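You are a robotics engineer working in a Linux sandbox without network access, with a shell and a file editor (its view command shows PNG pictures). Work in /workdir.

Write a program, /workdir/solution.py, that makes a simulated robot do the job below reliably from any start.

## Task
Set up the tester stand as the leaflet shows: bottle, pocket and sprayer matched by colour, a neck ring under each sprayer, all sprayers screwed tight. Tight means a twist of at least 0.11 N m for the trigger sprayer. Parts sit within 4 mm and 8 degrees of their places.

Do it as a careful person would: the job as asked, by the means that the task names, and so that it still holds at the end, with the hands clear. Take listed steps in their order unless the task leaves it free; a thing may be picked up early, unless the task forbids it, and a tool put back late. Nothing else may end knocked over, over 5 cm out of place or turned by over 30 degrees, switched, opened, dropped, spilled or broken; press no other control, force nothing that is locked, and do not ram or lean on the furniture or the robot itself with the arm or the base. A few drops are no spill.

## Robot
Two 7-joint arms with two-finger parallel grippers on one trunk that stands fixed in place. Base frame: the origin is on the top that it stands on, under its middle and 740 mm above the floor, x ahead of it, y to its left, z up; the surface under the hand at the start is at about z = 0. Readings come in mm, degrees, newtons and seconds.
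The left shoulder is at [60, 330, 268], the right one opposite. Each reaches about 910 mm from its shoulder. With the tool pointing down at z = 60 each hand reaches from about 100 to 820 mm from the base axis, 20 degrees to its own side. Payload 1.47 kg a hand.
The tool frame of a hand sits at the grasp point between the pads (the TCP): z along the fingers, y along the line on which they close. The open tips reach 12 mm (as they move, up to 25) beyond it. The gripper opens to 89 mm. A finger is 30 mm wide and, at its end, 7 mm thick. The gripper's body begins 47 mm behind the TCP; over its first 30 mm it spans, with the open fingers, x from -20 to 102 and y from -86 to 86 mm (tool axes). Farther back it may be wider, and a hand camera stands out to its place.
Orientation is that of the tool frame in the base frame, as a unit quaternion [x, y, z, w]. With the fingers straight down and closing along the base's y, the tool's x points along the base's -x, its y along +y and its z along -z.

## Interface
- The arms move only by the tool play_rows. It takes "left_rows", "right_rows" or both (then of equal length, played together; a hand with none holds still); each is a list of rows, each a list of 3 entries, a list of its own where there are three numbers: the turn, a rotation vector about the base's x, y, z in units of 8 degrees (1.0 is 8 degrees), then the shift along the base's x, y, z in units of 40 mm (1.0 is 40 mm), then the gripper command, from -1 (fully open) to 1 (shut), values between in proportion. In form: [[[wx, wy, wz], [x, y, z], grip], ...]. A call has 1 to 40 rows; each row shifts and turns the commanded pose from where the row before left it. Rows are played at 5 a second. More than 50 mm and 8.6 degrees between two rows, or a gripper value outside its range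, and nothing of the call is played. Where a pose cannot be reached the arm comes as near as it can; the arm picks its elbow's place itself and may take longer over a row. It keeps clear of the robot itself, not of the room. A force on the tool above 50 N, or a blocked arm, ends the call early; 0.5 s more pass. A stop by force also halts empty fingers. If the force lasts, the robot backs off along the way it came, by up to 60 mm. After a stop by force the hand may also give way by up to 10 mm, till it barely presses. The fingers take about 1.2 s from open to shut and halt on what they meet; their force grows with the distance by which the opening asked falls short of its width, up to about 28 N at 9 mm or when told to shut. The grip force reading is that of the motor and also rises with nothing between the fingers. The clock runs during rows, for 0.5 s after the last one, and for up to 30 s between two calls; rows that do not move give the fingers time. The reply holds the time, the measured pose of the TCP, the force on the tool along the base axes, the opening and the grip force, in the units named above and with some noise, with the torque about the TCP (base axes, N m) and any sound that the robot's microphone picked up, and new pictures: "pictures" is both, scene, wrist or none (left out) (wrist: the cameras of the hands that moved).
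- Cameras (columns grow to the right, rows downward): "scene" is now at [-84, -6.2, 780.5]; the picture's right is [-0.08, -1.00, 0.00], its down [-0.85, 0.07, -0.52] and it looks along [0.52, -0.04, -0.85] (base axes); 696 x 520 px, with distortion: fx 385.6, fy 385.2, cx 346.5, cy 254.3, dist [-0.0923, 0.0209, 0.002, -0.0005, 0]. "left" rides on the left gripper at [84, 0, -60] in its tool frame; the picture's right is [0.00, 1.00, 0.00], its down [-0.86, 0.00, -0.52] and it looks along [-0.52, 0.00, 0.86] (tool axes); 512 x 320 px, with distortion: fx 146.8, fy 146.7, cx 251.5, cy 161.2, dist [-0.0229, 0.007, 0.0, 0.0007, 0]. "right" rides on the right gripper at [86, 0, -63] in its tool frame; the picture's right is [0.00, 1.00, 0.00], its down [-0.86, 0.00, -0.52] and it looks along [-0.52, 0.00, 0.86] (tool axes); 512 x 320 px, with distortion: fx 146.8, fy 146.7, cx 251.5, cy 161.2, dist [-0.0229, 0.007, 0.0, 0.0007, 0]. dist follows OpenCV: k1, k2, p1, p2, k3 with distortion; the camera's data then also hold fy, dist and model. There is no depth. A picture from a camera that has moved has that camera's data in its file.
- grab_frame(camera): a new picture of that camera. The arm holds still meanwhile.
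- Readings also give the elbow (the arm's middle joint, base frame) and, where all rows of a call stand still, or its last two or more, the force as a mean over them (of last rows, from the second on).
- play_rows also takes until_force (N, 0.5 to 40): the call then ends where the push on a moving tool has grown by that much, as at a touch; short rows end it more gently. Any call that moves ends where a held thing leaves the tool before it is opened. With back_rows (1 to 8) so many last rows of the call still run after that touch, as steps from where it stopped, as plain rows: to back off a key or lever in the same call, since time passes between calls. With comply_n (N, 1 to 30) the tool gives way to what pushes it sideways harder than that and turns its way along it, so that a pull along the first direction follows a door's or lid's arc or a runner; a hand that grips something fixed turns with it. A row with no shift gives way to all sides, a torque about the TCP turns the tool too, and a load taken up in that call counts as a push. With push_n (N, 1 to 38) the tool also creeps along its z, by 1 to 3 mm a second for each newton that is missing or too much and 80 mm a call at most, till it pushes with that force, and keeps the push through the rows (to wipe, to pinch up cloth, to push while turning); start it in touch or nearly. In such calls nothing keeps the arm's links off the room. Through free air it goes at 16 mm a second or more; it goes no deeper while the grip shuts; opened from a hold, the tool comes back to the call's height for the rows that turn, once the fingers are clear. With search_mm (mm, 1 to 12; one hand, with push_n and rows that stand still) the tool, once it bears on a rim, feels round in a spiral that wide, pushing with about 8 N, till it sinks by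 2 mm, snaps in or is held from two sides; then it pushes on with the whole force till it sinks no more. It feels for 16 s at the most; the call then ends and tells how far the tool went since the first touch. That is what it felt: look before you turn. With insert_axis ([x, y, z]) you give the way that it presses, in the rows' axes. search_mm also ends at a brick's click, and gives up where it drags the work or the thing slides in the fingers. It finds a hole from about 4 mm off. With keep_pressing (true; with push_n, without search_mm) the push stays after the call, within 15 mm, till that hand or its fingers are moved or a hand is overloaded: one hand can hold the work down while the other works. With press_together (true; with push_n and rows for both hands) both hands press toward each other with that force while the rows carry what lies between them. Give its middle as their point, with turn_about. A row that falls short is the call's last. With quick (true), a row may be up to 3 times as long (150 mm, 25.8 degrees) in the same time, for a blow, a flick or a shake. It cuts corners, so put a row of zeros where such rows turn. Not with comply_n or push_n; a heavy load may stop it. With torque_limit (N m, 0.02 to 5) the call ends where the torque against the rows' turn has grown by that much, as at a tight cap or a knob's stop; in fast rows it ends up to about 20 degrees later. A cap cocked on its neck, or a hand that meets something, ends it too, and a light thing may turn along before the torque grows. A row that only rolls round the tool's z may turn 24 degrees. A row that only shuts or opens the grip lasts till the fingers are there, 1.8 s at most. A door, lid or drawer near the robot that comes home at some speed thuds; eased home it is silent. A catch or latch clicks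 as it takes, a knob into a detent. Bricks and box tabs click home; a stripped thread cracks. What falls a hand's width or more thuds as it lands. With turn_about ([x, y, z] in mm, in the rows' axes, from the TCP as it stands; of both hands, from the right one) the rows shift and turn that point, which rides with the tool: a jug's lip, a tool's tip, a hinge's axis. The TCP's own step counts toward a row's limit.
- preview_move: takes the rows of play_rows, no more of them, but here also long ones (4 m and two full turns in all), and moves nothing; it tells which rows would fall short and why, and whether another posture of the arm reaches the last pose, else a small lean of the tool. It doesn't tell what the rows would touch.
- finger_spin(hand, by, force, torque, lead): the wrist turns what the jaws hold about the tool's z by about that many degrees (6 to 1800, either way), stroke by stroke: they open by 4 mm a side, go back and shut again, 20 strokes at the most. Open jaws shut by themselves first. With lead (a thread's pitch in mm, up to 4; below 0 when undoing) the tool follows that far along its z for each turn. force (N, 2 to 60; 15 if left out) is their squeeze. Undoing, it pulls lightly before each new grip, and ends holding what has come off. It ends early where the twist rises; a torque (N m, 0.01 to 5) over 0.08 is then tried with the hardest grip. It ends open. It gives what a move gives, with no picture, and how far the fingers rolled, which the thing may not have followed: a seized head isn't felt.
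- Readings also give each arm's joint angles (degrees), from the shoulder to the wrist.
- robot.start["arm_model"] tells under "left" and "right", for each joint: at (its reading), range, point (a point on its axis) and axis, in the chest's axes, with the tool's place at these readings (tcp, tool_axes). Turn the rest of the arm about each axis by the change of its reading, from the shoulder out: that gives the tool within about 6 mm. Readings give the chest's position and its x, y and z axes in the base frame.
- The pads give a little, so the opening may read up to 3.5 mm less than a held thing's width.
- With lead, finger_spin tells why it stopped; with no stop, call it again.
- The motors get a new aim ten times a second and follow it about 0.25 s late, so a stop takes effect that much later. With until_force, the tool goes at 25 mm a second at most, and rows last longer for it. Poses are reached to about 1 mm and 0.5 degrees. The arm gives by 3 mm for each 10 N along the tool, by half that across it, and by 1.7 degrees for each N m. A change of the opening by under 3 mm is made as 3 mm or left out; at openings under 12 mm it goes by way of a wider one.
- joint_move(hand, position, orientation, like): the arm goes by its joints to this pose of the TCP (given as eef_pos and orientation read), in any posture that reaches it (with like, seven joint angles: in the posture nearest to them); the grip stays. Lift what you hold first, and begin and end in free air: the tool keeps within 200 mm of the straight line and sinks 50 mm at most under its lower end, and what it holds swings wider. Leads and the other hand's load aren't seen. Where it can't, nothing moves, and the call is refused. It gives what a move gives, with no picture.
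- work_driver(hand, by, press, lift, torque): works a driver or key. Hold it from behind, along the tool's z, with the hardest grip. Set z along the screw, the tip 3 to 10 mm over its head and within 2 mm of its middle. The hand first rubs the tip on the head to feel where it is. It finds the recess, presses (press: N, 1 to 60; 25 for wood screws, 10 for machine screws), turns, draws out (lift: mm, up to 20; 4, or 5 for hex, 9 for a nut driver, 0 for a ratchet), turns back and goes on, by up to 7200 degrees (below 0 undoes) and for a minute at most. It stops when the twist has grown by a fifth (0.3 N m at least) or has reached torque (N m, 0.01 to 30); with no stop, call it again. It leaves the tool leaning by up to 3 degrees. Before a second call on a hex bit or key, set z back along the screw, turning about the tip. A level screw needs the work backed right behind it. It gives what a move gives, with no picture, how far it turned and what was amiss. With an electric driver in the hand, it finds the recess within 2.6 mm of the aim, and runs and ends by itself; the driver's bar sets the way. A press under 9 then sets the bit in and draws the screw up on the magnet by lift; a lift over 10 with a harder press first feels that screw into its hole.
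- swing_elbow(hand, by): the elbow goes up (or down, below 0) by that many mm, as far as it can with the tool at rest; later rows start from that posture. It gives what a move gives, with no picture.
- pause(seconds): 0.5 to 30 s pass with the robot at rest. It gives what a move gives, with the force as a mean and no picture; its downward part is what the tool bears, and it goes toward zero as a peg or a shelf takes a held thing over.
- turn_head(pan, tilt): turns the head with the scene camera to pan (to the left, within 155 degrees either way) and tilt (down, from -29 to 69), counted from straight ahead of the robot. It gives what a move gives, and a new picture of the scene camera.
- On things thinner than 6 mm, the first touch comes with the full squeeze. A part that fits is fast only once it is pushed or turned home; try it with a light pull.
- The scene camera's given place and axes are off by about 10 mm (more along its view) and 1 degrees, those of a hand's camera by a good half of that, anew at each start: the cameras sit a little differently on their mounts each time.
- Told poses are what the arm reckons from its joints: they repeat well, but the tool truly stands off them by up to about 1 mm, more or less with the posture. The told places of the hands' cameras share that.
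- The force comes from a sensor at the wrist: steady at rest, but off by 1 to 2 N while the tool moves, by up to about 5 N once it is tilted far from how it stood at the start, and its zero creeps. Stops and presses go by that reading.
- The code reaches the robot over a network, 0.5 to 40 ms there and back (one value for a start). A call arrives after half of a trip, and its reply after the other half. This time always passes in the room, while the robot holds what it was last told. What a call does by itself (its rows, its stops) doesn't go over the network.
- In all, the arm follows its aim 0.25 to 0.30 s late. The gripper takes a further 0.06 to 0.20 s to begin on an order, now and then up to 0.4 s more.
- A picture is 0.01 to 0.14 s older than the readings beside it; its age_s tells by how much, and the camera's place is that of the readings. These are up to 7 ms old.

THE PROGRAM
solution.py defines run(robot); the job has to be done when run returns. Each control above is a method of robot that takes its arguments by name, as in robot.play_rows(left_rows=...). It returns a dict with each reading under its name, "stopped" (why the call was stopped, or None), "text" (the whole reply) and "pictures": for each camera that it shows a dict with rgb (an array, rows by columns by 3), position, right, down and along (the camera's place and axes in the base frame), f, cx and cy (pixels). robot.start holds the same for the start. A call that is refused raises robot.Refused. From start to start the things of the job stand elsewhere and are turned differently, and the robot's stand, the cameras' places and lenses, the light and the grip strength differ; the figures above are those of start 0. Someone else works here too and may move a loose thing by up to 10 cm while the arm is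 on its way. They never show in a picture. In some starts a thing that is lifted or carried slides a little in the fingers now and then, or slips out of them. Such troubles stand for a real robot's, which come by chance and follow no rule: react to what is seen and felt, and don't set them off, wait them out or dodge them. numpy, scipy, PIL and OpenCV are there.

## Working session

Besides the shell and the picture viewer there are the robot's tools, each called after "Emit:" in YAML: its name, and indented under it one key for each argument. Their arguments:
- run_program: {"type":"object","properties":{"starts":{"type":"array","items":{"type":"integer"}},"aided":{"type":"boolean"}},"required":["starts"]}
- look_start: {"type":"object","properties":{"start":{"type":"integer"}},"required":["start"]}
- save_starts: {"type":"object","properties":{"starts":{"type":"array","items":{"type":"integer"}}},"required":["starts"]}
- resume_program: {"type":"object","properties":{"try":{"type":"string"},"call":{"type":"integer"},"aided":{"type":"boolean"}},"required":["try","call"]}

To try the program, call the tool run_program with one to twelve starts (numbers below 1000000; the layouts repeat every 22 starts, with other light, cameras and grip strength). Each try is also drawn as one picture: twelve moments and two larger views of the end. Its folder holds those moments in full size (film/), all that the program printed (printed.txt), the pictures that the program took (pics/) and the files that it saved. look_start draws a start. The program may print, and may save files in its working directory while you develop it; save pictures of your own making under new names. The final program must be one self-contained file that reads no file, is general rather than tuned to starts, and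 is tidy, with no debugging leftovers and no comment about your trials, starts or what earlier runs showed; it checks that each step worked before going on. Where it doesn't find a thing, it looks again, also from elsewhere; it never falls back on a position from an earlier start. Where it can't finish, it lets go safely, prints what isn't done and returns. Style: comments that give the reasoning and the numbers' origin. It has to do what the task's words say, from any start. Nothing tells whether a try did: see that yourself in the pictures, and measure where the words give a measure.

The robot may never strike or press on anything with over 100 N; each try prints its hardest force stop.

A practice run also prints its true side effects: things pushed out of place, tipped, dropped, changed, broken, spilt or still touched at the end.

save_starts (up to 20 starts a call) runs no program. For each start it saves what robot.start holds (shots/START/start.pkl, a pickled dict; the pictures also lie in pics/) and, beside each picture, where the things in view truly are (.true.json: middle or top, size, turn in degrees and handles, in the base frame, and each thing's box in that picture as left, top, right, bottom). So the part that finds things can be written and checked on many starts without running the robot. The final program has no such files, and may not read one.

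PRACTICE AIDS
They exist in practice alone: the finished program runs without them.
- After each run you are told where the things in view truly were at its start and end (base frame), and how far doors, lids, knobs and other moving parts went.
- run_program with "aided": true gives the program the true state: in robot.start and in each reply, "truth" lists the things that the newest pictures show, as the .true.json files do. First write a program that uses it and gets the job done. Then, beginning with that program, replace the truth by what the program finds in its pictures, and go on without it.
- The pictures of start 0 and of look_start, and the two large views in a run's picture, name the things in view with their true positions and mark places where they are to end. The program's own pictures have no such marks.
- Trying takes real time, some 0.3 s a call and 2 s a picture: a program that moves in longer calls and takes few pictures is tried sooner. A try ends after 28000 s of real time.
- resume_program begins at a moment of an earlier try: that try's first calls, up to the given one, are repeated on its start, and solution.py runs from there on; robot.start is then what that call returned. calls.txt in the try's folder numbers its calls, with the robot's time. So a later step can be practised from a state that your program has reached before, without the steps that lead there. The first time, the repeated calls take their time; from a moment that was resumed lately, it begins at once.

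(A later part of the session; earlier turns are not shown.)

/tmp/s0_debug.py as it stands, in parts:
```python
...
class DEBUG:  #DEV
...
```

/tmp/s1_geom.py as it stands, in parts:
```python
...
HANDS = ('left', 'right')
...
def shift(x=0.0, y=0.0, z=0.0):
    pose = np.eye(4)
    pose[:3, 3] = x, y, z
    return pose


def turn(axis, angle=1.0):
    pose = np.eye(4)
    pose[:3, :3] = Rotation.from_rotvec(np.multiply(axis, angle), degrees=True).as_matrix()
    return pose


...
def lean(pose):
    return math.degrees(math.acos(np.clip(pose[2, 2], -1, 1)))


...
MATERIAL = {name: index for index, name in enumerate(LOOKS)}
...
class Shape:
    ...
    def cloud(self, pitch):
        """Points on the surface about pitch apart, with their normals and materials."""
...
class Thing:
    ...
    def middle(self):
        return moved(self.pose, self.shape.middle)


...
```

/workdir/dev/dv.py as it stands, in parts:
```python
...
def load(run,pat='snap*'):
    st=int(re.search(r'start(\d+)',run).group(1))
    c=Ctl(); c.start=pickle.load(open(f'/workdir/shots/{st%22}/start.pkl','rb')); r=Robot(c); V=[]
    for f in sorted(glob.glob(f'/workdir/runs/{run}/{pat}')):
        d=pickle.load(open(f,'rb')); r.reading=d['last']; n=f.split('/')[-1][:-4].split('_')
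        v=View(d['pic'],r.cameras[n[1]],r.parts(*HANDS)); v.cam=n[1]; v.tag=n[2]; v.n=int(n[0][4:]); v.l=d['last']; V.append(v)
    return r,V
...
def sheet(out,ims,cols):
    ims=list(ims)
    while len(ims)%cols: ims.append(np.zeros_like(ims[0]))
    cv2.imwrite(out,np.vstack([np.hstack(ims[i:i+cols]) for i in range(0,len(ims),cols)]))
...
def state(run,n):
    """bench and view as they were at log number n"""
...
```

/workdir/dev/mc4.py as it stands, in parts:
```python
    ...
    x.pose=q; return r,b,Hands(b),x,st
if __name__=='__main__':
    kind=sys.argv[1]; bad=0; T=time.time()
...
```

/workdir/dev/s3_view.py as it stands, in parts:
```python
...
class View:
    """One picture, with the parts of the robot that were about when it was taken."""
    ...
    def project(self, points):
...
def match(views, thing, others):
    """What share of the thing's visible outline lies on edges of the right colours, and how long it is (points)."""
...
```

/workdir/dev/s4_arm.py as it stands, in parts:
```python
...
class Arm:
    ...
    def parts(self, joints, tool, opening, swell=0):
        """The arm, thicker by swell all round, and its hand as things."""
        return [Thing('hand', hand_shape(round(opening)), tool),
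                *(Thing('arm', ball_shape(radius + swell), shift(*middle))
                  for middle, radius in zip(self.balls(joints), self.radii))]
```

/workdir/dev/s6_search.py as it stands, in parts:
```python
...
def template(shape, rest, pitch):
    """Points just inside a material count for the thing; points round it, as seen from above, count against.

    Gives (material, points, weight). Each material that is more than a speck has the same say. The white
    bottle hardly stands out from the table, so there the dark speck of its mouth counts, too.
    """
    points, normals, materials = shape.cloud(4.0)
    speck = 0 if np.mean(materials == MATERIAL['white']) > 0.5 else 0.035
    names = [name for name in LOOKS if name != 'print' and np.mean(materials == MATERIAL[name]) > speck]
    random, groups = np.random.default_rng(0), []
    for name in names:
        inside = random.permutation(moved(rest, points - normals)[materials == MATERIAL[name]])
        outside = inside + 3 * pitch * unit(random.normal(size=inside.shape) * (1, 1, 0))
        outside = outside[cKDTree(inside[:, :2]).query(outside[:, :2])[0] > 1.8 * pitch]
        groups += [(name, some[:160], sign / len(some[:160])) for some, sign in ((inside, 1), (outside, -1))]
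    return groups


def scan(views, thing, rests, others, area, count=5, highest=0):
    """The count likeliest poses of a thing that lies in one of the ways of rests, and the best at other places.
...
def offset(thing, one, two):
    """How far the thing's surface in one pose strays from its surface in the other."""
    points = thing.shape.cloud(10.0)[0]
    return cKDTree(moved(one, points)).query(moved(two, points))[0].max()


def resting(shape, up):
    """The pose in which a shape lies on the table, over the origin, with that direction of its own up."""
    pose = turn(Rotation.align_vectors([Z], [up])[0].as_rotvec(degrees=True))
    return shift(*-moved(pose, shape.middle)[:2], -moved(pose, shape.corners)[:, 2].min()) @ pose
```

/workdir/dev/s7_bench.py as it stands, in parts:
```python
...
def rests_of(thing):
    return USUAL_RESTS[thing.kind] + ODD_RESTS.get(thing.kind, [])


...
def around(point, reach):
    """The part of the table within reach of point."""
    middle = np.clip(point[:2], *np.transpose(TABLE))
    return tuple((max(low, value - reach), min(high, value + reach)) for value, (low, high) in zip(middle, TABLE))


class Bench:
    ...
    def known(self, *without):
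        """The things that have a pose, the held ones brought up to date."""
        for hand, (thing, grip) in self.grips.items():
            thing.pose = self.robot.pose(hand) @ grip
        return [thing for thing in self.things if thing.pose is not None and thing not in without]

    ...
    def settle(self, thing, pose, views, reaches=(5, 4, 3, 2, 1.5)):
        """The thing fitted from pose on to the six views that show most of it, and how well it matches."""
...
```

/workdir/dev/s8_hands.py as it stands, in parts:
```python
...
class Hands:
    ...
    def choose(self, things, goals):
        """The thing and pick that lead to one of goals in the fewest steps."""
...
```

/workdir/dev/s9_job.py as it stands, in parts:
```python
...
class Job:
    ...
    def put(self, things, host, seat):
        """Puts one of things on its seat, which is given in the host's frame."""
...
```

```bash
cd /workdir; python dev/build.py final; for s in 125 132 133 138; do echo "=== $s"; grep -E "FORCED|dropped|TROUBLE|\] pick|placed|set down|hand over|find .*bottle" runs/052_start$s/log.txt | awk 'NR>4' | cut -c1-215 | head -$([ $s = 125 ] && echo 16 || echo 42); done
```

```text
2254 lines
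=== 125
[ 15  451s] pick white bottle left [316.6 259.9 157.5] tilt 20 46 1.33 [ 14. -18.   0. 146.   2.  72.   5.]
[ 18  490s] placed white bottle [-0.23  0.11  0.07] [-0.18 -0.14  0.98] 0.83 off [ 0.7 -0.3 -0.2] t 180.00
[ 18  500s] pick red bottle left [474.6 129.6 153.9] tilt 0 46 0.00 [ 26.   3.   0. 126.  -0.  51.  -5.]
[ 19  519s] TROUBLE the red bottle in its pocket - the left hand was stopped (left hand): the held thing left the tool; the commanded pose is now the measured one t 203.40
[ 20  522s]   dropped [417.3  52.5 339. ] [([331.0, 100.0, 80.0], 0), ([405.0, 333.0, 80.0], 0), ([483.0, 182.0, 22.0], 90), ([291.0, -158.0, 88.0], 0)]
[ 23  551s] find red bottle [483.2 182.2  21.7] lean 90 [0.84 0.84 0.37 0.41 0.41 0.84 0.32 0.32 0.32 0.09 0.04 0.   0.   0.
[ 23  593s] pick red bottle left [482.5 176.6  34.6] tilt 30 75.40 2.00 [ 10.  18.   0. 132.  51.  40.  50.]
[ 24  661s] set down red bottle [220. 120.   0.] lean 0
[ 24  691s] pick red bottle left [221.4 116.4 158.4] tilt 20 46 1.33 [ 55. -18.   0. 145.  -2.  72.  -4.]
[ 27  731s] placed red bottle [-0.18 -0.59  0.03] [ 0.03 -0.13 -0.27] 0.80 off [-0.1  0.  -0.2] t 324.60
[ 27  742s] pick green bottle left [405.1 332.7 153.9] tilt 0 46 0.00 [ -1. -18.   0. 149.  -0.  50.   7.]
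[ 30  778s] placed green bottle [0.32 0.18 0.02] [-0.05  0.19 -0.15] 0.73 off [-0.8  0.6 -0.2] t 360.90
[ 30  784s] pick blue bottle left [330.6  99.9 153.9] tilt 0 46 0.00 [ 40. -16.   0. 147.  -0.  50.  -7.]
[ 33  815s] placed blue bottle [ 0.05  0.25 -0.01] [-0.05  0.01  0.14] 0.79 off [ 0.1  0.7 -0.3] t 395.80
[ 33  819s] pick ring right [ 312.9 -276.2   30. ] tilt 15 61.50 1.00 [ 13. -15.   0. 174. -45.  19. -77.]
[ 36  860s] placed ring [ 0.96 -0.4   0.02] [ 0.06 -0.03 -0.12] 0.74 off [ 0.1 -0.7  0. ] t 441.50
=== 132
[ 15  415s] pick white bottle left [234.3 246.9 158. ] tilt 35 46 2.33 [ 22. -18.   0. 148.   2.  85.   3.]
[ 16  435s] FORCED DROP white bottle [235.4 246.5 333.9] 12.00
[ 16  435s] TROUBLE the white bottle in its pocket - the left hand was stopped (forced drop) t 160.10
[ 17  438s]   dropped [235.4 246.5 333.9] [([362.0, 150.0, 80.0], 0), ([381.0, 350.0, 80.0], 0), ([448.0, 240.0, 80.0], 0), ([161.0, 244.0, 22.0], 90)]
[ 20  462s] find white bottle [175.  248.9  21.7] lean 91 [0.39 0.38 0.36 0.17 0.18 0.18 0.19 0.21 0.32 0.19 0.11 0.21 0.14 0.08
[ 20  620s] find white bottle [164.  246.8  23.5] lean 83 [0.33 0.34 0.24 0.35 0.26 0.31 0.3  0.25 0.31 0.3  0.34 0.28 0.28 0.29
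[ 23  659s] find white bottle [ 429.2 -108.8   22.1] lean 88 [0.26 0.09 0.08 0.28 0.08 0.15 0.15 0.11 0.2  0.07 0.14 0.1  0.23 0.
[ 23  775s] find white bottle [245.4 -96.  230.6] lean 65 [0.17 0.22 0.15 0.12 0.12 0.15 0.14 0.21 0.16 0.15 0.12 0.2  0.13 0.2
[ 26  807s] find white bottle [428.2 -23.4  21.9] lean 93 [0.1  0.05 0.3  0.07 0.1  0.07 0.11 0.13 0.08 0.07 0.25 0.16 0.14 0.
[ 26  933s] find white bottle [ 435.1 -152.7   35.9] lean 104 [0.15 0.24 0.16 0.26 0.22 0.21 0.28 0.27 0.22 0.16 0.25 0.22 0.31 0.26
[ 29  977s] find white bottle [165.1 247.8  22.1] lean 85 [0.36 0.13 0.13 0.1  0.17 0.12 0.11 0.36 0.22 0.33 0.08 0.06 0.19 0.14
[ 29 1090s] find white bottle [180.7 246.   36.1] lean 105 [0.26 0.3  0.27 0.28 0.31 0.3  0.32 0.3  0.27 0.31 0.31 0.27 0.35 0.3
[ 32 1131s] find white bottle [346.3 -89.5  87.7] lean 0 [0.19 0.17 0.21 0.17 0.16 0.16 0.17 0.17 0.22 0.2  0.1  0.16 0.21 0.
[ 32 1142s] pick white bottle right [346.3 -89.5 161.9] tilt 0 46 0.00 [ 40. -13.   0. 143.  -0.  51.   0.]
[ 33 1154s] find white bottle [ 390.  -383.    79.7] lean 0 [0.1  0.13 0.13 0.16 0.2  0.1  0.26 0.19 0.19 0.14 0.25 0.32 0.26] off [  28.  -533.    -0.3]
[ 36 1184s] find white bottle [ 414.4 -197.6   19.2] lean 90 [0.06 0.09 0.28 0.05 0.13 0.32 0.07 0.09 0.08 0.16 0.   0.11 0.16 0.24
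[ 36 1298s] find white bottle [ 414.9 -206.9   36.2] lean 105 [0.16 0.21 0.18 0.17 0.22 0.2  0.24 0.19 0.19 0.22 0.22 0.2  0.21 0.21
[ 39 1345s] find white bottle [ 337.8 -111.6   87.7] lean 0 [0.   0.   0.17 0.1  0.22 0.02 0.14 0.11 0.19 0.26 0.06 0.12 0.23 0.21
[ 39 1474s] find white bottle [396.6  88.5 194.5] lean 94 [0.18 0.15 0.16 0.18 0.19 0.2  0.22 0.19 0.21 0.26 0.15 0.18 0.18 0.2
[ 42 1508s] find white bottle [ 413.7 -196.7   20.5] lean 93 [0.08 0.06 0.08 0.23 0.32 0.1  0.07 0.21 0.07 0.14 0.04 0.14 0.13 0.24
[ 42 1610s] find white bottle [ 419.4 -166.7   35.7] lean 106 [0.28 0.14 0.15 0.26 0.26 0.22 0.3  0.24 0.21 0.28 0.33 0.21 0.31 0.28
[ 45 1646s] find white bottle [164.9 250.   20.5] lean 88 [0.36 0.36 0.   0.35 0.13 0.13 0.11 0.09 0.31 0.34 0.08 0.16 0.12 0.32
[ 45 1784s] find white bottle [181.9 244.9  40.8] lean 108 [0.29 0.28 0.33 0.3  0.28 0.29 0.3  0.3  0.29 0.31 0.29 0.29 0.29 0.34
[ 48 1823s] find white bottle [346.8 -77.2  87.7] lean 0 [0.14 0.22 0.2  0.14 0.15 0.16 0.15 0.21 0.22 0.17 0.23 0.13 0.25 0.45
[ 48 1829s] pick white bottle right [346.8 -77.2 161.9] tilt 0 46 0.00 [ 41. -12.   0. 141.  -0.  51.  14.]
[ 49 1843s] find white bottle [346.2 -76.3  87.7] lean 0 [0.12 0.14 0.12 0.12 0.12 0.15 0.05 0.08 0.21 0.14 0.18 0.21 0.23] off [ -15.8 -226.3    7.7]
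[ 52 1868s] find white bottle [430.1 -90.2  22. ] lean 92 [0.06 0.04 0.05 0.05 0.12 0.06 0.05 0.16 0.19 0.05 0.28 0.   0.11 0.16
[ 52 2012s] find white bottle [343.4 103.5 182.8] lean 57 [0.17 0.2  0.19 0.23 0.17 0.24 0.25 0.25 0.21 0.2  0.21 0.21 0.17 0.22
[ 55 2057s] find white bottle [ 339.5 -111.2   87.7] lean 0 [0.1  0.1  0.   0.21 0.16 0.23 0.17 0.23 0.13 0.11 0.14 0.14 0.15 0.17
[ 55 2164s] find white bottle [ 442.4 -149.9   35.4] lean 99 [0.22 0.17 0.23 0.15 0.15 0.18 0.2  0.21 0.24 0.19 0.15 0.19 0.18 0.24
[ 58 2198s] find white bottle [ 421.3 -214.1   21.2] lean 90 [0.   0.3  0.07 0.07 0.09 0.04 0.12 0.04 0.19 0.14 0.14 0.   0.12 0.26
[ 58 2286s] find white bottle [ 378.1 -174.9  213.2] lean 88 [0.18 0.15 0.38 0.18 0.12 0.24 0.22 0.3  0.15 0.22 0.21 0.25 0.27 0.23
[ 61 2316s] find white bottle [161.6 248.7  20.4] lean 87 [0.34 0.35 0.13 0.14 0.25 0.14 0.07 0.21 0.07 0.1  0.05 0.14 0.23 0.3
[ 61 2394s] find white bottle [181.8 245.6  40.6] lean 109 [0.29 0.27 0.33 0.29 0.29 0.27 0.29 0.31 0.29 0.28 0.31 0.28 0.3  0.25
[ 64 2427s] find white bottle [344.8 -91.9  87.7] lean 0 [0.17 0.18 0.17 0.1  0.17 0.16 0.21 0.15 0.21 0.18 0.2  0.16 0.09 0.46
[ 64 2432s] pick white bottle right [344.8 -91.9 161.9] tilt 0 46 0.00 [ 40. -14.   0. 143.  -0.  51. -25.]
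[ 65 2442s] find white bottle [ 483.2 -372.4   79.7] lean 0 [0.19 0.2  0.16 0.14 0.07 0.14 0.19 0.07 0.15 0.14 0.19 0.2  0.17] off [ 121.2 -522.4   -0.3]
[ 68 2462s] find white bottle [ 420.  -192.3   18.8] lean 96 [0.07 0.28 0.12 0.04 0.09 0.   0.17 0.17 0.13 0.16 0.13 0.18 0.14 0.22
[ 68 2522s] find white bottle [423.6   5.  184.2] lean 66 [0.18 0.21 0.22 0.16 0.23 0.18 0.21 0.21 0.21 0.22 0.21 0.2  0.15 0.21
[ 71 2558s] find white bottle [ 392.1 -322.7   31.5] lean 89 [0.2  0.07 0.07 0.08 0.07 0.09 0.24 0.21 0.12 0.   0.13 0.25 0.09 0.21
[ 71 2616s] find white bottle [241.5 -96.8 235.1] lean 62 [0.21 0.18 0.15 0.23 0.24 0.25 0.25 0.23 0.12 0.17 0.2  0.2  0.04 0.16
[ 74 2647s] find white bottle [343.3 -91.5  87.7] lean 0 [0.07 0.06 0.15 0.   0.22 0.12 0.   0.   0.08 0.05 0.12 0.18 0.2  0.24
=== 133
[ 15  446s] pick white bottle left [333.1 293.4 157.5] tilt 20 46 1.33 [  7. -16.   0. 144.   1.  72.   1.]
[ 16  473s] FORCED DROP white bottle [395.3  30.  350.8] 12.60
[ 16  473s] TROUBLE the white bottle in its pocket - stopped (forced drop) t 168.90
[ 17  476s]   dropped [395.3  30.  350.8] [([309.0, 147.0, 80.0], 0), ([357.0, 445.0, 80.0], 0), ([420.0, 136.0, 80.0], 0), ([375.0, -186.0, 35.0], 103)]
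[ 20  501s] find white bottle [ 341.6 -108.5   87.8] lean 0 [0.36 0.36 0.3  0.27 0.3  0.07 0.06 0.05 0.4  0.28 0.   0.19 0.32 0.
[ 20  656s] find white bottle [ 359.2 -128.5   75.2] lean 69 [0.23 0.18 0.18 0.21 0.23 0.15 0.16 0.28 0.28 0.32 0.29 0.28 0.28 0.19
[ 23  694s] find white bottle [ 432.  -123.8   23.2] lean 93 [0.28 0.23 0.19 0.1  0.16 0.22 0.16 0.23 0.07 0.33 0.07 0.15 0.29 0.19
[ 23  804s] find white bottle [ 381.2 -183.4   47.3] lean 100 [0.25 0.25 0.23 0.24 0.32 0.25 0.27 0.25 0.26 0.32 0.25 0.29 0.3  0.31
[ 26  846s] find white bottle [ 401.8 -195.3   21.2] lean 87 [0.29 0.33 0.36 0.3  0.39 0.29 0.26 0.29 0.25 0.19 0.14 0.17 0.08 0.
[ 26  871s] TROUBLE the white bottle in its pocket - no hand can get at the white bottle t 266.70
[ 27  896s] TROUBLE the white bottle in its pocket - no hand can get at the white bottle t 281.00
[ 28  910s] pick red bottle left [420.1 136.5 153.9] tilt 0 46 0.00 [ 28.  -6.   0. 137.   0.  49.  -1.]
[ 29  940s] FORCED DROP red bottle [341.4   8.  207.7] 11.50
[ 29  940s] TROUBLE the red bottle in its pocket - the left hand was stopped (forced drop) t 323.50
[ 30  944s]   dropped [341.4   8.  207.7] [([309.0, 147.0, 80.0], 0), ([357.0, 445.0, 80.0], 0), ([351.0, -82.0, 74.0], 90), ([375.0, -187.0, 35.0], 103)]
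[ 33  971s] find red bottle [368.9 -21.2  79.7] lean 0 [0.08 0.07 0.15 0.1  0.17 0.13 0.17 0.11 0.14 0.13 0.25 0.   0.   0.08
[ 33 1079s] find red bottle [351.4 -81.9  75.1] lean 90 [0.4  0.32 0.39 0.2  0.37 0.32 0.38 0.41 0.32 0.35 0.23 0.16 0.5  0.3
[ 33 1126s] pick red bottle right [ 344.1 -159.9   81.9] tilt 56 36 2.33 [   3.   -5.    0.  163.   84.   55. -156.]
[ 36 1218s] placed red bottle [ 0.41  0.76 -0.1 ] [-0.14 -0.15 -0.69] 0.68 off [ 0.6  0.9 -0.4] t 430.80
[ 36 1232s] pick green bottle left [356.9 445.5 153.9] tilt 0 46 0.00 [-21. -24.   0. 153.   0.  51.  -7.]
[ 37 1254s] FORCED DROP green bottle [355.6 445.  329.9] 11.50
[ 37 1254s] TROUBLE the green bottle in its pocket - the left hand was stopped (forced drop) t 458.70
[ 38 1257s]   dropped [355.6 445.  329.9] [([309.0, 147.0, 80.0], 0), ([491.0, 396.0, 22.0], 90), ([342.0, 8.0, 88.0], 0), ([375.0, -187.0, 35.0], 103)]
[ 41 1272s] find green bottle [491.9 396.2  21.9] lean 90 [0.79 0.79 0.37 0.37 0.38 0.79 0.37 0.33 0.79 0.27 0.07 0.03 0.04 0.
[ 41 1292s] pick green bottle left [482.3 394.4  30. ] tilt 2 85.40 0.00 [ -9.  13.   0. 138.   5.  28.  -1.]
[ 42 1345s] hand over green bottle [246.7  32.6 207. ]
[ 45 1409s] placed green bottle [-0.08  0.2  -0.01] [-0.13 -0.02  0.09] 0.58 off [-0.1 -0.8 -0.3] t 565.60
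[ 45 1419s] pick blue bottle left [309.  147.1 153.9] tilt 0 46 0.00 [ 36. -26.   0. 155.   0.  51.   7.]
[ 46 1442s] FORCED DROP blue bottle [307.9 146.9 309.6] 11.50
[ 46 1442s] TROUBLE the blue bottle in its pocket - the left hand was stopped (forced drop) t 595.30
[ 47 1445s]   dropped [307.9 146.9 309.6] [([426.0, 117.0, 22.0], 90), ([458.0, -107.0, 118.0], 0), ([342.0, 8.0, 88.0], 0), ([375.0, -187.0, 35.0], 103)]
[ 50 1470s] find blue bottle [425.8 117.1  22.2] lean 90 [0.83 0.83 0.41 0.41 0.83 0.39 0.36 0.39 0.35 0.83 0.09 0.06 0.   0.
[ 50 1499s] pick blue bottle left [499.4 123.5  40.6] tilt 33 46 7.00 [  23.   44.    0.   85.    4.   84. -146.]
[ 51 1574s] set down blue bottle [140.   0.  -0.] lean 0
[ 51 1610s] pick blue bottle left [140.4  -0.2 155.5] tilt 0 46 0.00 [ 76. -20.   0. 149.   0.  51.   1.]
[ 54 1653s] placed blue bottle [-0.52  0.34 -0.  ] [-0.07  0.51 -0.  ] 0.76 off [-1.4  0.3 -0.3] t 725.70
[ 54 1675s] TROUBLE the white bottle in its pocket - no hand can get at the white bottle t 725.70
[ 55 1704s] TROUBLE the white bottle in its pocket - no hand can get at the white bottle t 734.50
[ 56 1733s] TROUBLE the white bottle in its pocket - no hand can get at the white bottle t 744.50
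[ 57 1763s] TROUBLE the white bottle in its pocket - no hand can get at the white bottle t 754.20
[ 58 1790s] TROUBLE the white bottle in its pocket - no hand can get at the white bottle t 763.70
=== 138
[ 15  392s] pick white bottle left [368.6 446.1 153.9] tilt 0 46 0.00 [-21. -22.   0. 151.   0.  50.  -5.]
[ 16  415s] FORCED DROP white bottle [400.2 336.1 339.6] 11.60
[ 16  415s] TROUBLE the white bottle in its pocket - stopped (forced drop) t 164.30
[ 17  418s]   dropped [400.2 336.1 339.6] [([276.0, 282.0, 80.0], 0), ([265.0, 560.0, 80.0], 0), ([370.0, 324.0, 80.0], 0), ([252.0, 406.0, 22.0], 90)]
[ 20  430s] find red bottle [369.5 323.7  79.8] lean 0 [0.72 0.68 0.31 0.26 0.72 0.72 0.24 0.09 0.06 0.16 0.04 0.03 0.   0.25
[ 20  435s] find white bottle [400.8 336.8 264. ] lean 4 [0.31 0.35 0.33 0.27 0.34 0.23 0.3  0.26 0.33 0.27 0.03 0.12 0.24 0.38
[ 20  587s] find white bottle [285.9 416.9  54.4] lean 124 [0.35 0.33 0.35 0.31 0.36 0.35 0.33 0.39 0.3  0.34 0.29 0.32 0.34 0.33
[ 23  629s] find white bottle [382.2  19.   21.8] lean 93 [0.06 0.05 0.06 0.06 0.   0.   0.   0.   0.32 0.05 0.25 0.07 0.18 0.
[ 23  763s] find white bottle [162.1 -89.1 210.5] lean 39 [0.16 0.21 0.18 0.14 0.1  0.13 0.16 0.13 0.15 0.15 0.15 0.14 0.14 0.13
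[ 26  798s] find white bottle [287.5  56.9  87.7] lean 0 [0.17 0.09 0.09 0.17 0.1  0.14 0.13 0.1  0.   0.15 0.19 0.17 0.   0.
[ 26  906s] find white bottle [ 408.  -139.6  115.2] lean 103 [0.18 0.19 0.   0.16 0.18 0.16 0.22 0.13 0.22 0.34 0.21 0.07 0.2  0.11
[ 29  951s] find white bottle [385.4  49.9  21.1] lean 93 [0.22 0.21 0.26 0.27 0.25 0.29 0.24 0.3  0.24 0.31 0.07 0.52 0.05 0.31
[ 29  960s] TROUBLE the white bottle in its pocket - no hand can get at the white bottle t 308.60
[ 30  974s] TROUBLE the white bottle in its pocket - no hand can get at the white bottle t 319.70
[ 31  991s] pick red bottle left [369.5 323.7 153.9] tilt 0 46 0.00 [  1. -26.   0. 155.   0.  51.   1.]
[ 32 1014s] FORCED DROP red bottle [292.2 158.5 218.2] 11.60
[ 32 1014s] TROUBLE the red bottle in its pocket - the left hand was stopped (forced drop) t 352.90
[ 33 1017s]   dropped [292.2 158.5 218.2] [([276.0, 282.0, 80.0], 0), ([265.0, 560.0, 80.0], 0), ([292.0, 158.0, 88.0], 0), ([252.0, 406.0, 22.0], 90)]
[ 36 1037s] find red bottle [291.3 158.1  87.7] lean 0 [0.08 0.09 0.13 0.14 0.08 0.12 0.14 0.03 0.   0.02 0.04 0.27 0.   0.18
[ 36 1044s] find white bottle [381.7  28.9  22.3] lean 90 [0.04 0.05 0.39 0.   0.09 0.04 0.   0.   0.27 0.32 0.   0.04 0.27 0.
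[ 39 1071s] find white bottle [241.6 305.   21.3] lean 87 [0.04 0.04 0.05 0.23 0.   0.05 0.31 0.09 0.19 0.24 0.12 0.12 0.11 0.
[ 39 1212s] find white bottle [399.3  46.7  55.1] lean 128 [0.12 0.13 0.1  0.15 0.19 0.12 0.2  0.14 0.12 0.09 0.11 0.19 0.16 0.11
[ 42 1252s] find white bottle [382.8  49.8  21.4] lean 93 [0.05 0.04 0.04 0.   0.   0.   0.   0.04 0.   0.23 0.17 0.18 0.1  0.36
[ 42 1369s] find white bottle [434.3 153.1 239.5] lean 90 [0.21 0.18 0.21 0.21 0.21 0.12 0.17 0.1  0.14 0.14 0.24 0.22 0.16 0.19
[ 45 1413s] find white bottle [379.2  52.3  21.2] lean 93 [0.07 0.19 0.15 0.09 0.19 0.   0.16 0.2  0.13 0.19 0.21 0.43 0.   0.52
[ 45 1426s] pick green bottle left [265.3 560.  153.9] tilt 0 46 0.00 [-48. -27.   0. 155.   0.  51.   1.]
[ 46 1457s] FORCED DROP green bottle [437.8 358.6 346.9] 12.00
[ 46 1457s] TROUBLE the green bottle in its pocket - stopped (forced drop) t 502.60
[ 47 1460s]   dropped [437.8 358.6 346.9] [([216.0, 154.0, 29.0], 94), ([231.0, 306.0, 22.0], 90), ([292.0, 158.0, 88.0], 0), ([252.0, 406.0, 22.0], 90)]
[ 50 1485s] find blue bottle [212.2 152.4  25.5] lean 91 [0.61 0.32 0.35 0.1  0.53 0.12 0.3  0.11 0.34 0.1  0.   0.   0.   0.
[ 50 1496s] find green bottle [231.3 305.9  22.4] lean 90 [0.84 0.84 0.39 0.4  0.84 0.31 0.28 0.3  0.23 0.84 0.   0.03 0.   0.
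[ 50 1525s] pick green bottle left [246.  301.3  35.2] tilt 45 85.40 3.00 [ 13.  10.   0. 147.  -4.  68.  -1.]
[ 51 1599s] hand over green bottle [260.  -65.9 218.7]
[ 54 1679s] placed green bottle [-0.46  0.36 -0.  ] [ 0.02 -0.09  0.12] 0.52 off [-0.2 -0.4 -0.3] t 628.40
[ 54 1713s] pick blue bottle left [199.6  75.   31.7] tilt 56 36 2.33 [ 76.  30.   0. 121. -18.  83. 167.]
[ 55 1815s] FORCED DROP blue bottle [284.5 104.1 342.7] 12.00
[ 55 1815s] TROUBLE the blue bottle in its pocket - stopped (forced drop) t 689.20
[ 56 1819s]   dropped [284.5 104.1 342.7] [([236.0, 160.0, 86.0], 27), ([408.0, 43.0, 118.0], 0), ([295.0, 158.0, 89.0], 3), ([252.0, 406.0, 22.0], 90)]
[ 59 1841s] find blue bottle [218.9 155.8  31.2] lean 91 [0.07 0.12 0.08 0.09 0.09 0.06 0.09 0.08 0.04 0.08 0.   0.   0.   0.
[ 59 1848s] find white bottle [275.9 405.7  20.4] lean 90 [0.   0.   0.06 0.   0.   0.   0.   0.15 0.   0.12 0.   0.   0.31 0.
[ 59 1959s] find blue bottle [229.4 159.2  88.6] lean 46 [0.11 0.14 0.1  0.14 0.12 0.1  0.16 0.09 0.09 0.1  0.08 0.12 0.12 0.12
[ 62 1998s] find blue bottle [234.  157.6  79.8] lean 0 [0.31 0.1  0.12 0.09 0.07 0.32 0.19 0.02 0.02 0.12 0.1  0.01 0.   0.
```

```bash
cd /workdir; for s in 134 135 136 137; do echo "=== $s"; grep -E "dropped|TROUBLE|placed" runs/052_start$s/log.txt | grep -v "forced drop" | sed -E 's/\.0([],])/\1/g; s/ the commanded pose is now the measured one//; s/(placed [a-z ]+) \[.*\] ([0-9.]+) off.*/\1 \2/' | cut -c1-170 | head -48; done
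```

```text
=== 134
[ 17  474s]   dropped [364.5 139.4 372.7] [([339, 250, 80], 0), ([360, 452, 80], 0), ([514, 249, 80], 0), ([228, 187, 22], 90)]
[ 40 2217s] TROUBLE the white bottle in its pocket - there is no free spot for the blue bottle t 450.10
[ 42 2278s] TROUBLE the blue bottle in its pocket - the blue bottle is not to be seen in the left hand t 500.20
[ 43 2282s]   dropped [457.9 108.7 238.7] [([396, 291, 80], 0), ([360, 452, 80], 0), ([514, 249, 80], 0), ([228, 187, 22], 90)]
[ 69 3033s] TROUBLE the white bottle in its pocket - the white bottle was never where it had been seen t 845.70
[ 82 3288s]   dropped [342.9 109.  339.4] [([396, 291, 80], 0), ([360, 452, 80], 0), ([311, 258, 22], 90), ([211, 185, 22], 90)]
[ 98 3974s] placed red bottle 0.77
[100 4009s]   dropped [485.  226.9 355.1] [([396, 291, 80], 0), ([517, 460, 22], 90), ([342, 108, 88], 0), ([211, 185, 22], 90)]
[107 4184s] placed green bottle 0.75
[110 4239s] placed blue bottle 0.61
[130 4792s] TROUBLE the white bottle in its pocket - the white bottle was never where it had been seen t 1769.30
[142 5000s] placed white bottle 0.78
[144 5031s]   dropped [393.2 -61.6 286.4] []
[150 5092s] placed ring [-2.22  1.41  0.13] [-0.02 -0.06 -0.01] 0.77  t 2000.50
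[153 5144s] placed ring [ 0.12  0.38 -0.02] [ 0.02 -0.02 -0.08] 0.80  t 2043.20
[155 5171s]   dropped [ 201.9 -362.   206.3] []
[161 5231s] placed ring [-0.11  1.   -0.03] [-0.01 -0.03 -0.06] 0.77  t 2124.80
[174 5439s] placed ring 0.65
[176 5474s]   dropped [ 432.1 -219.4  346.3] [([325, -273, 18], 94), ([413, -119, 18], 94), ([427, -433, 15], 90), ([312, -316, 82], 180)]
[180 5613s] TROUBLE the white sprayer tight on its bottle - the right hand did not get hold of the white sprayer t 2422.60
[182 5665s] TROUBLE the white sprayer tight on its bottle - the right hand did not get hold of the white sprayer t 2460.80
[188 5739s]   dropped [ 432.3 -315.5  213.8] [([329, -267, 18], 94), ([413, -119, 18], 94), ([282, -437, 18], 94), ([303, -310, 82], 180)]
[200 6141s] placed red sprayer 0.75
[202 6207s]   dropped [ 399.9 -108.3  231.6] [([329, -267, 18], 94), ([365, -157, 82], 180), ([334, 108, 128], 0), ([303, -310, 82], 180)]
[210 6594s] placed green sprayer 0.72
[212 6670s]   dropped [ 240.9 -193.3  198.6] [([238, -216, 18], 94), ([450, -8, 158], 0), ([334, 108, 128], 0), ([314, -314, 82], 180)]
[220 6974s] placed blue sprayer 0.78
[222 7045s] TROUBLE the white sprayer tight on its bottle - the white sprayer is not to be seen in the right hand t 3516.40
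[230 7376s] placed white sprayer 0.68
[231 7412s] TROUBLE the post in its socket - the post did not come free t 3830.30
[232 7415s]   dropped [240.1  24.4 131.9] [([218, 23, 8], 90)]
[242 7584s] placed post 0.71
[244 7615s]   dropped [132.  102.8 359.5] [([67, 65, 9], 99)]
[252 7770s] placed sign 0.91
=== 135
[ 17  425s]   dropped [361.2 159.3 378. ] [([302, 161, 80], 0), ([415, 324, 80], 0), ([443, 159, 80], 0), ([251, 370, 32], 90)]
[ 73 2569s] TROUBLE the white bottle in its pocket - the white bottle was never where it had been seen t 861.50
[145 4455s] TROUBLE the white bottle in its pocket - the white bottle was never where it had been seen t 1715.10
[232 6492s] TROUBLE the red bottle in its pocket - the red bottle was never where it had been seen t 2811.20
[282 7462s] TROUBLE the red bottle in its pocket - the left hand has no free way to where it is needed t 3473.20
[283 7488s] TROUBLE the red bottle in its pocket - the left hand has no free way to where it is needed t 3500.00
[284 7491s]   dropped [147.  -64.2 544.9] [([302, 161, 80], 0), ([415, 324, 80], 0), ([156, -181, 22], 90), ([251, 370, 32], 90)]
[289 7545s]   dropped [498.1  53.6 361.5] [([273, 156, 80], 0), ([404, 130, 22], 90), ([156, -181, 22], 90), ([251, 370, 32], 90)]
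[296 7710s] placed green bottle 0.76
[298 7745s]   dropped [461.5   8.2 251.8] [([344, 6, 64], 91), ([459, -108, 118], 0), ([156, -181, 22], 90), ([251, 370, 32], 90)]
[304 7922s] placed blue bottle 0.72
[305 7960s] TROUBLE the white bottle in its pocket - the right hand did not get hold of the white bottle t 3862.30
[325 8496s] TROUBLE the white bottle in its pocket - the white bottle was not found t 4123.90
[372 9563s] TROUBLE the white bottle in its pocket - no hand can get at the white bottle t 4731.10
[373 9585s] TROUBLE the red bottle in its pocket - no hand can get at the white bottle t 4740.30
[374 9614s] TROUBLE the red bottle in its pocket - no hand can get at the white bottle t 4758.60
[375 9642s] TROUBLE the red bottle in its pocket - no hand can get at the white bottle t 4777.10
[376 9657s] TROUBLE the white bottle in its pocket - no hand can get at the white bottle t 4795.80
[377 9664s] TROUBLE the white bottle in its pocket - no hand can get at the white bottle t 4801.00
=== 136
[ 17  414s]   dropped [381.9 465.5 340.4] [([250, 408, 22], 90), ([370, 620, 80], 0), ([402, 441, 80], 0), ([260, 536, 22], 90)]
[ 79 2632s] TROUBLE the white bottle in its pocket - the white bottle was never where it had been seen t 902.10
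[136 4058s] TROUBLE the white bottle in its pocket - the white bottle was never where it had been seen t 1556.70
[177 5167s]   dropped [341.1 308.  338. ] [([250, 408, 22], 90), ([370, 620, 80], 0), ([474, 513, 22], 90), ([260, 536, 22], 90)]
[186 5301s] placed red bottle 0.72
[188 5331s]   dropped [480.3 360.4 338.6] [([250, 408, 22], 90), ([753, 844, -708], 90), ([342, 307, 88], 0), ([260, 536, 22], 90)]
[206 5818s] TROUBLE the green bottle in its pocket - the green bottle was not found t 2411.20
[235 6465s] TROUBLE the green bottle in its pocket - the green bottle was not found t 2783.50
[237 6511s] TROUBLE the blue bottle in its pocket - the left hand fell short t 2841.50
[239 6529s] TROUBLE the blue bottle in its pocket - the left hand fell short t 2855.90
[246 6645s]   dropped [243.7 339.6 231.4] [([232, 373, 32], 90), ([343, 308, 88], 0), ([260, 536, 22], 90)]
[261 6963s] placed white bottle 0.75
[279 7350s] TROUBLE the green bottle in its pocket - the green bottle was not found t 3426.70
[298 7772s] TROUBLE the green bottle in its pocket - the green bottle was not found t 3683.40
[317 8242s] TROUBLE the green bottle in its pocket - the green bottle was not found t 3940.80
[321 8363s] placed blue bottle 0.69
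[339 8833s] TROUBLE the green bottle in its pocket - the green bottle was not found t 4281.60
[358 9338s] TROUBLE the green bottle in its pocket - the green bottle was not found t 4540.90
=== 137
[ 17  445s]   dropped [314.  212.7 360.9] [([366, 196, 80], 0), ([461, 402, 80], 0), ([502, 245, 80], 0), ([333, 376, 32], 90)]
[ 26  853s] TROUBLE the white bottle in its pocket - no hand can get at the white bottle t 265.00
[ 27  888s] TROUBLE the white bottle in its pocket - no hand can get at the white bottle t 278.60
[ 30  927s]   dropped [502.4 246.2 338.1] [([364, 193, 80], 0), ([461, 402, 80], 0), ([360, 266, 22], 90), ([327, 386, 32], 90)]
[ 75 2494s] TROUBLE the red bottle in its pocket - the red bottle was never where it had been seen t 877.50
[126 3763s] TROUBLE the red bottle in its pocket - the red bottle was never where it had been seen t 1521.50
[187 5413s]   dropped [461.5 400.9 308.7] [([364, 193, 80], 0), ([463, 402, 80], 0), ([140, 40, 80], 0), ([327, 386, 32], 90)]
[193 5472s] placed green bottle 0.62
[195 5506s]   dropped [457.  109.  237.4] [([341, 212, 22], 90), ([458, -9, 118], 0), ([140, 40, 80], 0), ([327, 386, 32], 90)]
[219 6090s] placed blue bottle 0.69
[247 6676s] placed white bottle 0.65
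[252 6769s] placed red bottle 0.75
[254 6801s]   dropped [ 298.  -141.4  216.3] [([227, -91, 9], 0), ([130, -89, 9], 0), ([93, -234, 9], 0), ([259, -317, 9], 0)]
[260 6858s] placed ring 0.78
[262 6883s]   dropped [132.5 -83.8 247.2] [([217, -77, 9], 180), ([93, -234, 9], 0), ([259, -317, 9], 0)]
[267 6936s]   dropped [ 391.3 -242.5  293.3] [([458, 109, 173], 0), ([217, -77, 9], 180), ([93, -234, 9], 0), ([337, -313, 18], 100)]
[272 6984s]   dropped [  93.7 -227.2  246.2] [([458, 109, 173], 0), ([223, -69, 9], 180), ([168, -78, 9], 0), ([337, -313, 18], 100)]
[278 7076s] placed ring 0.75
[289 7259s] placed ring 0.72
[296 7370s] placed ring 0.83
[297 7393s] TROUBLE the white sprayer tight on its bottle - the white sprayer did not come free t 3722.20
[298 7397s]   dropped [ 430.4 -219.6  270.5] [([410, -306, 18], 94), ([422, -160, 96], 0), ([400, -443, 18], 94), ([428, -221, 101], 25)]
[302 7499s] TROUBLE the white sprayer tight on its bottle - the white sprayer did not come free t 3790.80
[304 7520s] TROUBLE the white sprayer tight on its bottle - the right hand touched something on its way to the white sprayer t 3812.60
[307 7582s]   dropped [ 381.  -212.3  230.2] [([427, -331, 18], 94), ([425, -159, 96], 0), ([265, -73, 18], 94), ([428, -221, 101], 25)]
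[315 7910s] placed red sprayer 0.75
[317 7942s]   dropped [ 432.2 -159.1  368.6] [([427, -331, 18], 94), ([-367, -130, -722], 94), ([334, 108, 128], 0), ([428, -221, 101], 25)]
[338 8697s] TROUBLE the green sprayer tight on its bottle - the green sprayer was not found t 4446.50
[360 9488s] TROUBLE the green sprayer tight on its bottle - the green sprayer was not found t 4755.80
[362 9560s] TROUBLE the blue sprayer tight on its bottle - the blue sprayer did not come free t 4833.50
[363 9565s]   dropped [ 555.6 -374.6   50.2] [([494, -330, 18], 93), ([-367, -130, -722], 94), ([334, 108, 128], 0), ([428, -221, 101], 25)]
[371 9862s] placed blue sprayer 0.75
[372 9886s] TROUBLE the white sprayer tight on its bottle - the white sprayer did not come free t 5129.80
[374 9908s] TROUBLE the white sprayer tight on its bottle - the white sprayer did not come free t 5153.70
[376 9939s] TROUBLE the white sprayer tight on its bottle - the white sprayer did not come free t 5186.50
[398 10607s] TROUBLE the green sprayer tight on its bottle - the green sprayer was not found t 5469.80
[420 11306s] TROUBLE the green sprayer tight on its bottle - the green sprayer was not found t 5782.30
[442 12007s] TROUBLE the green sprayer tight on its bottle - the green sprayer was not found t 6091.20
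[444 12061s] TROUBLE the white sprayer tight on its bottle - the white sprayer did not come free t 6159.50
[446 12093s] TROUBLE the white sprayer tight on its bottle - the white sprayer did not come free t 6190.00
```

```bash
cd /workdir/dev; ls ../runs/052_start132 | grep snap | sed -n 16,24p; cat > y1.py <<'EOF'
from dv import *
DEBUG.save=False; DEBUG.log=lambda *a:None
ims=[]
for run,ns in (('052_start132',(18,19,20)),('052_start138',(18,19,20)),('052_start133',(18,19,20))):
    for n in ns:
        r,b,v=state(run,n); t=[t for t in DEBUG.truth if 'bottle' in t['name'] and t['tilt']>45]
        if n==18: print(t)
        c=v.project(np.array(t[0]['centre'])) if t else v.size/2
        k=3.2; im=cv2.warpAffine(np.clip(v.image[:,:,::-1]*190,0,255).astype(np.uint8),np.array([[k,0,220-k*c[0]],[0,k,180-k*c[1]]]),(440,360),flags=cv2.INTER_CUBIC); ims.append(im)
sheet('tmp_w.png',ims,3)
EOF
python y1.py
```

```text
snap015_left_pick.pkl
snap016_scene_trouble.pkl
snap017_left_seek.pkl
snap018_left_seek.pkl
snap019_left_seek.pkl
snap020_left_seek.pkl
snap021_left_seek.pkl
snap022_left_seek.pkl
snap023_right_seek.pkl
[{'name': 'spray bottle', 'centre': [161.0, 244.0, 22.0], 'size': [64.0, 44.0, 160.0], 'yaw': -72.0, 'tilt': 90, 'foot_top_z': [0.0, 45.0]}]
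[{'name': 'spray bottle', 'centre': [252.0, 406.0, 22.0], 'size': [64.0, 44.0, 160.0], 'yaw': -77.0, 'tilt': 90, 'foot_top_z': [0.0, 45.0]}]
[{'name': 'spray bottle', 'centre': [375.0, -186.0, 35.0], 'size': [64.0, 44.0, 160.0], 'yaw': -168.0, 'tilt': 103, 'foot_top_z': [-15.0, 84.0]}]
```

View /workdir/dev/tmp_w.png

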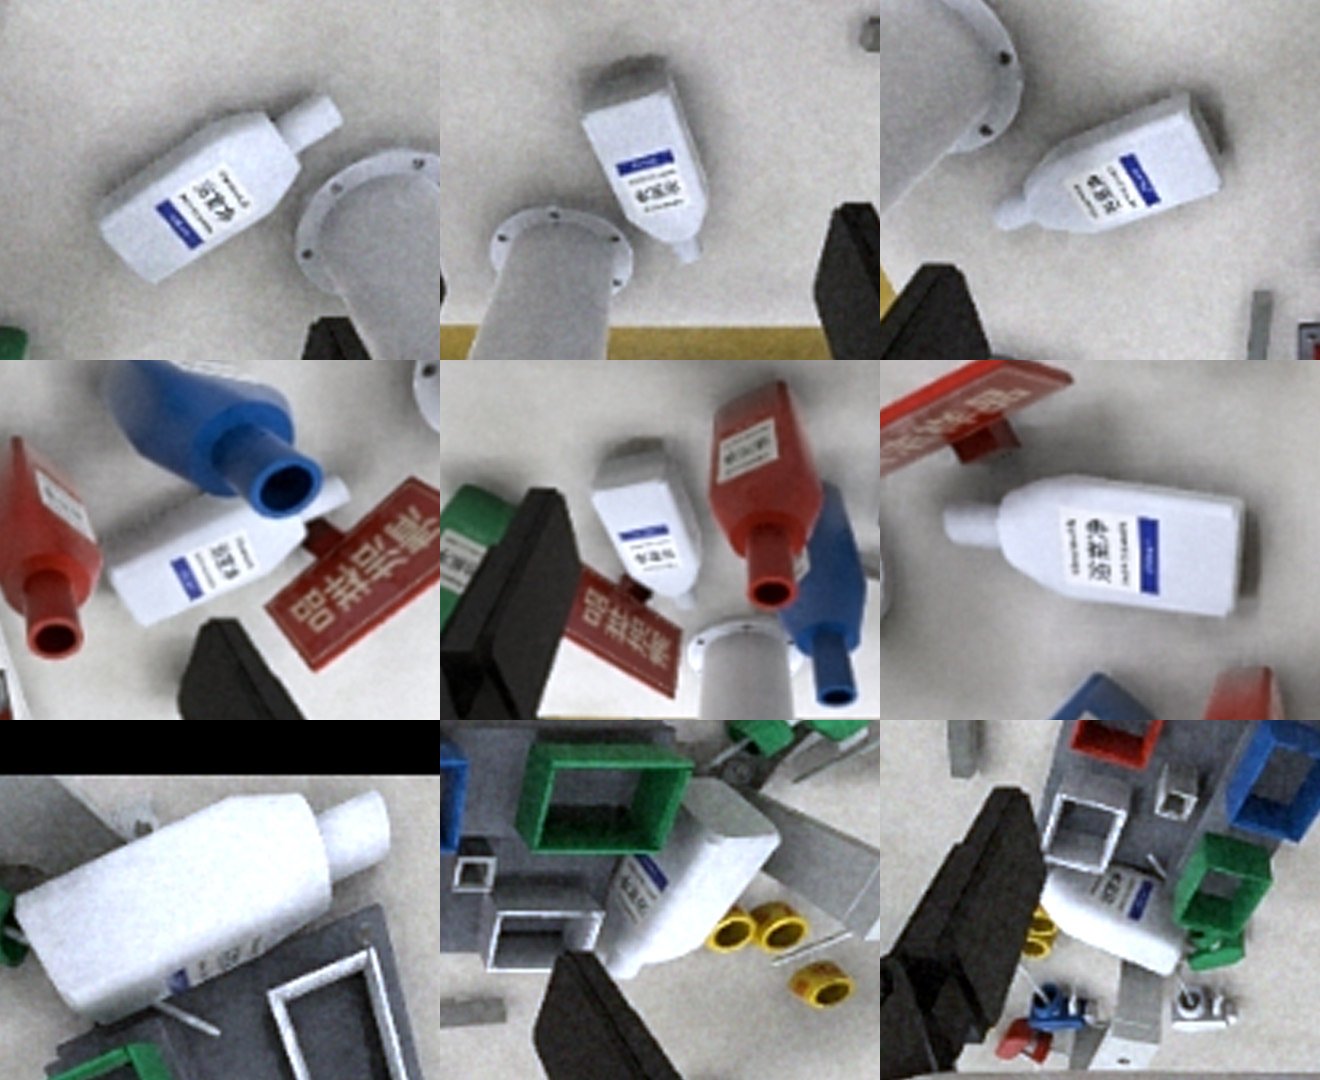

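```bash
cd /workdir/dev; cat > y2.py <<'EOF'
from dv import *
DEBUG.save=False; DEBUG.log=lambda *a:None
def triple(run,n):
    """bench and the three views that end at log number n"""
    r,b,v=state(run,n); T=DEBUG.truth; V=[v]
    for k in (n-1,n-2):
        f=glob.glob(f'/workdir/runs/{run}/snap{k-1:03d}*')[0]
        if 'seek' not in f: break
        d=pickle.load(open(f,'rb')); keep=r.reading; r.reading=d['last']; cam=f.split('/')[-1].split('_')[1]
        V.append(View(d['pic'],r.cameras[cam],r.parts(*HANDS))); V[-1].n=k; r.reading=keep; T=T+d['truth']
    return r,b,V,T
CASES=[('052_start132',20,(161,244,22)),('052_start132',29,(161,244,22)),('052_start138',20,(252,406,22)),('052_start133',20,(375,-186,35)),('052_start134',20,(228,187,22)),('052_start135',20,(251,370,32)),('052_start136',20,(260,536,22)),('052_start137',20,(333,376,32))]
if __name__=='__main__':
  for run,n,c in CASES:
    r,b,V,T=triple(run,n); x=b.bottles['white']; c=np.array(c,float); t0=time.time()
    res=[]
    for yaw in range(0,360,20):
        q=turn(Z,yaw)@resting(x.shape,Y if c[2]>27 else X); q=shift(*(c-x.put(q).middle())*(1,1,0))@q
        res.append((match(V,x.put(q),b.known(x))[0],q))
    res=[b.settle(x,q,V) for _,q in sorted(res,key=lambda e:-e[0])[:4]]; p,q=max(res,key=lambda e:e[1])
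    G=scan(V,x,rests_of(x),b.known(),around(c+30,350),10)
    print(run,n,'true q %.2f'%q,x.put(p).middle()-c,'| guesses off',[int(offset(x,g,p)) for g in G],'%.0fs'%(time.time()-t0),flush=True)
EOF
export OMP_NUM_THREADS=1 OPENBLAS_NUM_THREADS=1; python y2.py
```

```text
052_start132 20 true q 0.82 [-0.   0.3 -0.3] | guesses off [22, 22, 28, 345, 349, 345, 343, 344, 201, 211, 290, 265, 320] 2s
052_start132 29 true q 0.80 [-0.1  0.3 -0.5] | guesses off [26, 388, 381, 327, 336, 379, 27, 29, 323, 333, 397, 300, 345] 2s
052_start138 20 true q 0.81 [-0.6 -0.1  0.7] | guesses off [40, 54, 79, 43, 35, 75, 44, 91, 69, 120, 378, 171, 206] 3s
052_start133 20 true q 0.50 [-0.8 -1.6 -1.3] | guesses off [78, 222, 218, 293, 250, 82, 68, 278, 177, 233, 419, 164, 330] 3s
052_start134 20 true q 0.73 [-0.3 -0.1 -0.7] | guesses off [25, 25, 27, 27, 35, 381, 376, 255, 247, 27, 384, 202, 431] 3s
052_start135 20 true q 0.81 [ 0.6  0.4 -0.6] | guesses off [478, 377, 379, 232, 481, 378, 480, 382, 233, 233, 373, 199, 264] 2s
052_start136 20 true q 0.74 [-0.5 -0.7  0.5] | guesses off [25, 24, 25, 40, 26, 64, 50, 159, 80, 85, 356, 287, 429] 3s
052_start137 20 true q 0.80 [-0.4  1.1  0.1] | guesses off [417, 332, 325, 330, 297, 391, 365, 301, 310, 342, 45, 159, 277] 3s
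```

```bash
cd /workdir/dev; python - <<'EOF'
p='s6_search.py'; t=open(p).read()
old="""    Gives (material, points, weight). Each material that is more than a speck has the same say. The white
    bottle hardly stands out from the table, so there the dark speck of its mouth counts, too.
    \"\"\"
    points, normals, materials = shape.cloud(4.0)
    speck = 0 if np.mean(materials == MATERIAL['white']) > 0.5 else 0.035
"""
new="""    Gives (material, points, weight). Each material that is more than a speck has the same say. Upright, the
    white bottle hardly stands out from the table, so then the dark speck of its mouth counts, too.
    \"\"\"
    points, normals, materials = shape.cloud(4.0)
    speck = 0 if lean(rest) < 1 and np.mean(materials == MATERIAL['white']) > 0.5 else 0.035
"""
assert old in t; open(p,'w').write(t.replace(old,new))
EOF
cat > y3.py <<'EOF'
from y2 import *
L=[]; DEBUG.log=lambda *a:L.append(a)
for run,n,c in CASES:
    r,b,V,T=triple(run,n); x=b.bottles['white']; c=np.array(c,float); t0=time.time(); x.pose=None
    G=scan(V,x,rests_of(x),b.known(),around(c+30,350),10); b.choose(x,G,V)
    print(run,n,'guesses off',[int(np.linalg.norm(x.put(g).middle()-c)) for g in G],'->',None if x.pose is None else x.middle()-c,np.round(L[-1][4]*100).astype(int),'%.0fs'%(time.time()-t0),flush=True)
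EOF
export OMP_NUM_THREADS=1 OPENBLAS_NUM_THREADS=1; python y3.py
```

```text
052_start132 20 guesses off [165, 165, 244, 244, 249, 165, 249, 244, 331, 1, 216, 322, 305] -> [-0.   0.3 -0.3] [11 13 21 20 22 10 22 12  5 82  7  8  0 65 54 69] 4s
052_start132 29 guesses off [383, 390, 379, 379, 256, 253, 305, 441, 253, 264, 1, 303, 242] -> [-0.1  0.3 -0.5] [ 5  4  6  6 12 14 15  1 15  7 80  7 15 68 61 64] 3s
052_start138 20 guesses off [210, 83, 83, 210, 210, 380, 353, 290, 83, 354, 5, 191, 386] -> [-0.6 -0.1  0.7] [25 26 27 28 27  1  2  9 27  0 82 14  4 64 63 68] 3s
052_start133 20 guesses off [186, 186, 263, 186, 263, 263, 269, 190, 8, 9, 446, 204, 331] -> [-0.1 -1.  -0.9] [26 26 17 28 14 13 16 25 80 81  9 15  8 59 52 58] 4s
052_start134 20 guesses off [433, 433, 235, 436, 396, 436, 258, 270, 308, 0, 227, 201, 347] -> [-0.4 -0.1 -0.8] [ 0  0 16  0  5  0 13 10  0 73 14  8  4 60 50 59] 3s
052_start135 20 guesses off [168, 173, 177, 168, 173, 173, 327, 326, 225, 326, 347, 257, 165] -> None [10 10  0 10  0  0  9  9  2  8  0 13 14 12 13 14] 3s
052_start136 20 guesses off [196, 144, 144, 207, 196, 366, 366, 195, 142, 335, 264, 144, 142] -> None [17 25 17 24 16  0  0 19 22  0 10  8 10 18 17 22] 4s
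052_start137 20 guesses off [132, 128, 134, 286, 130, 264, 266, 135, 120, 122, 120, 0, 202] -> [-0.4  1.1  0.1] [12 14 13  3 15 10  6 13 10 13 10 80  7 48 49 58] 4s
```

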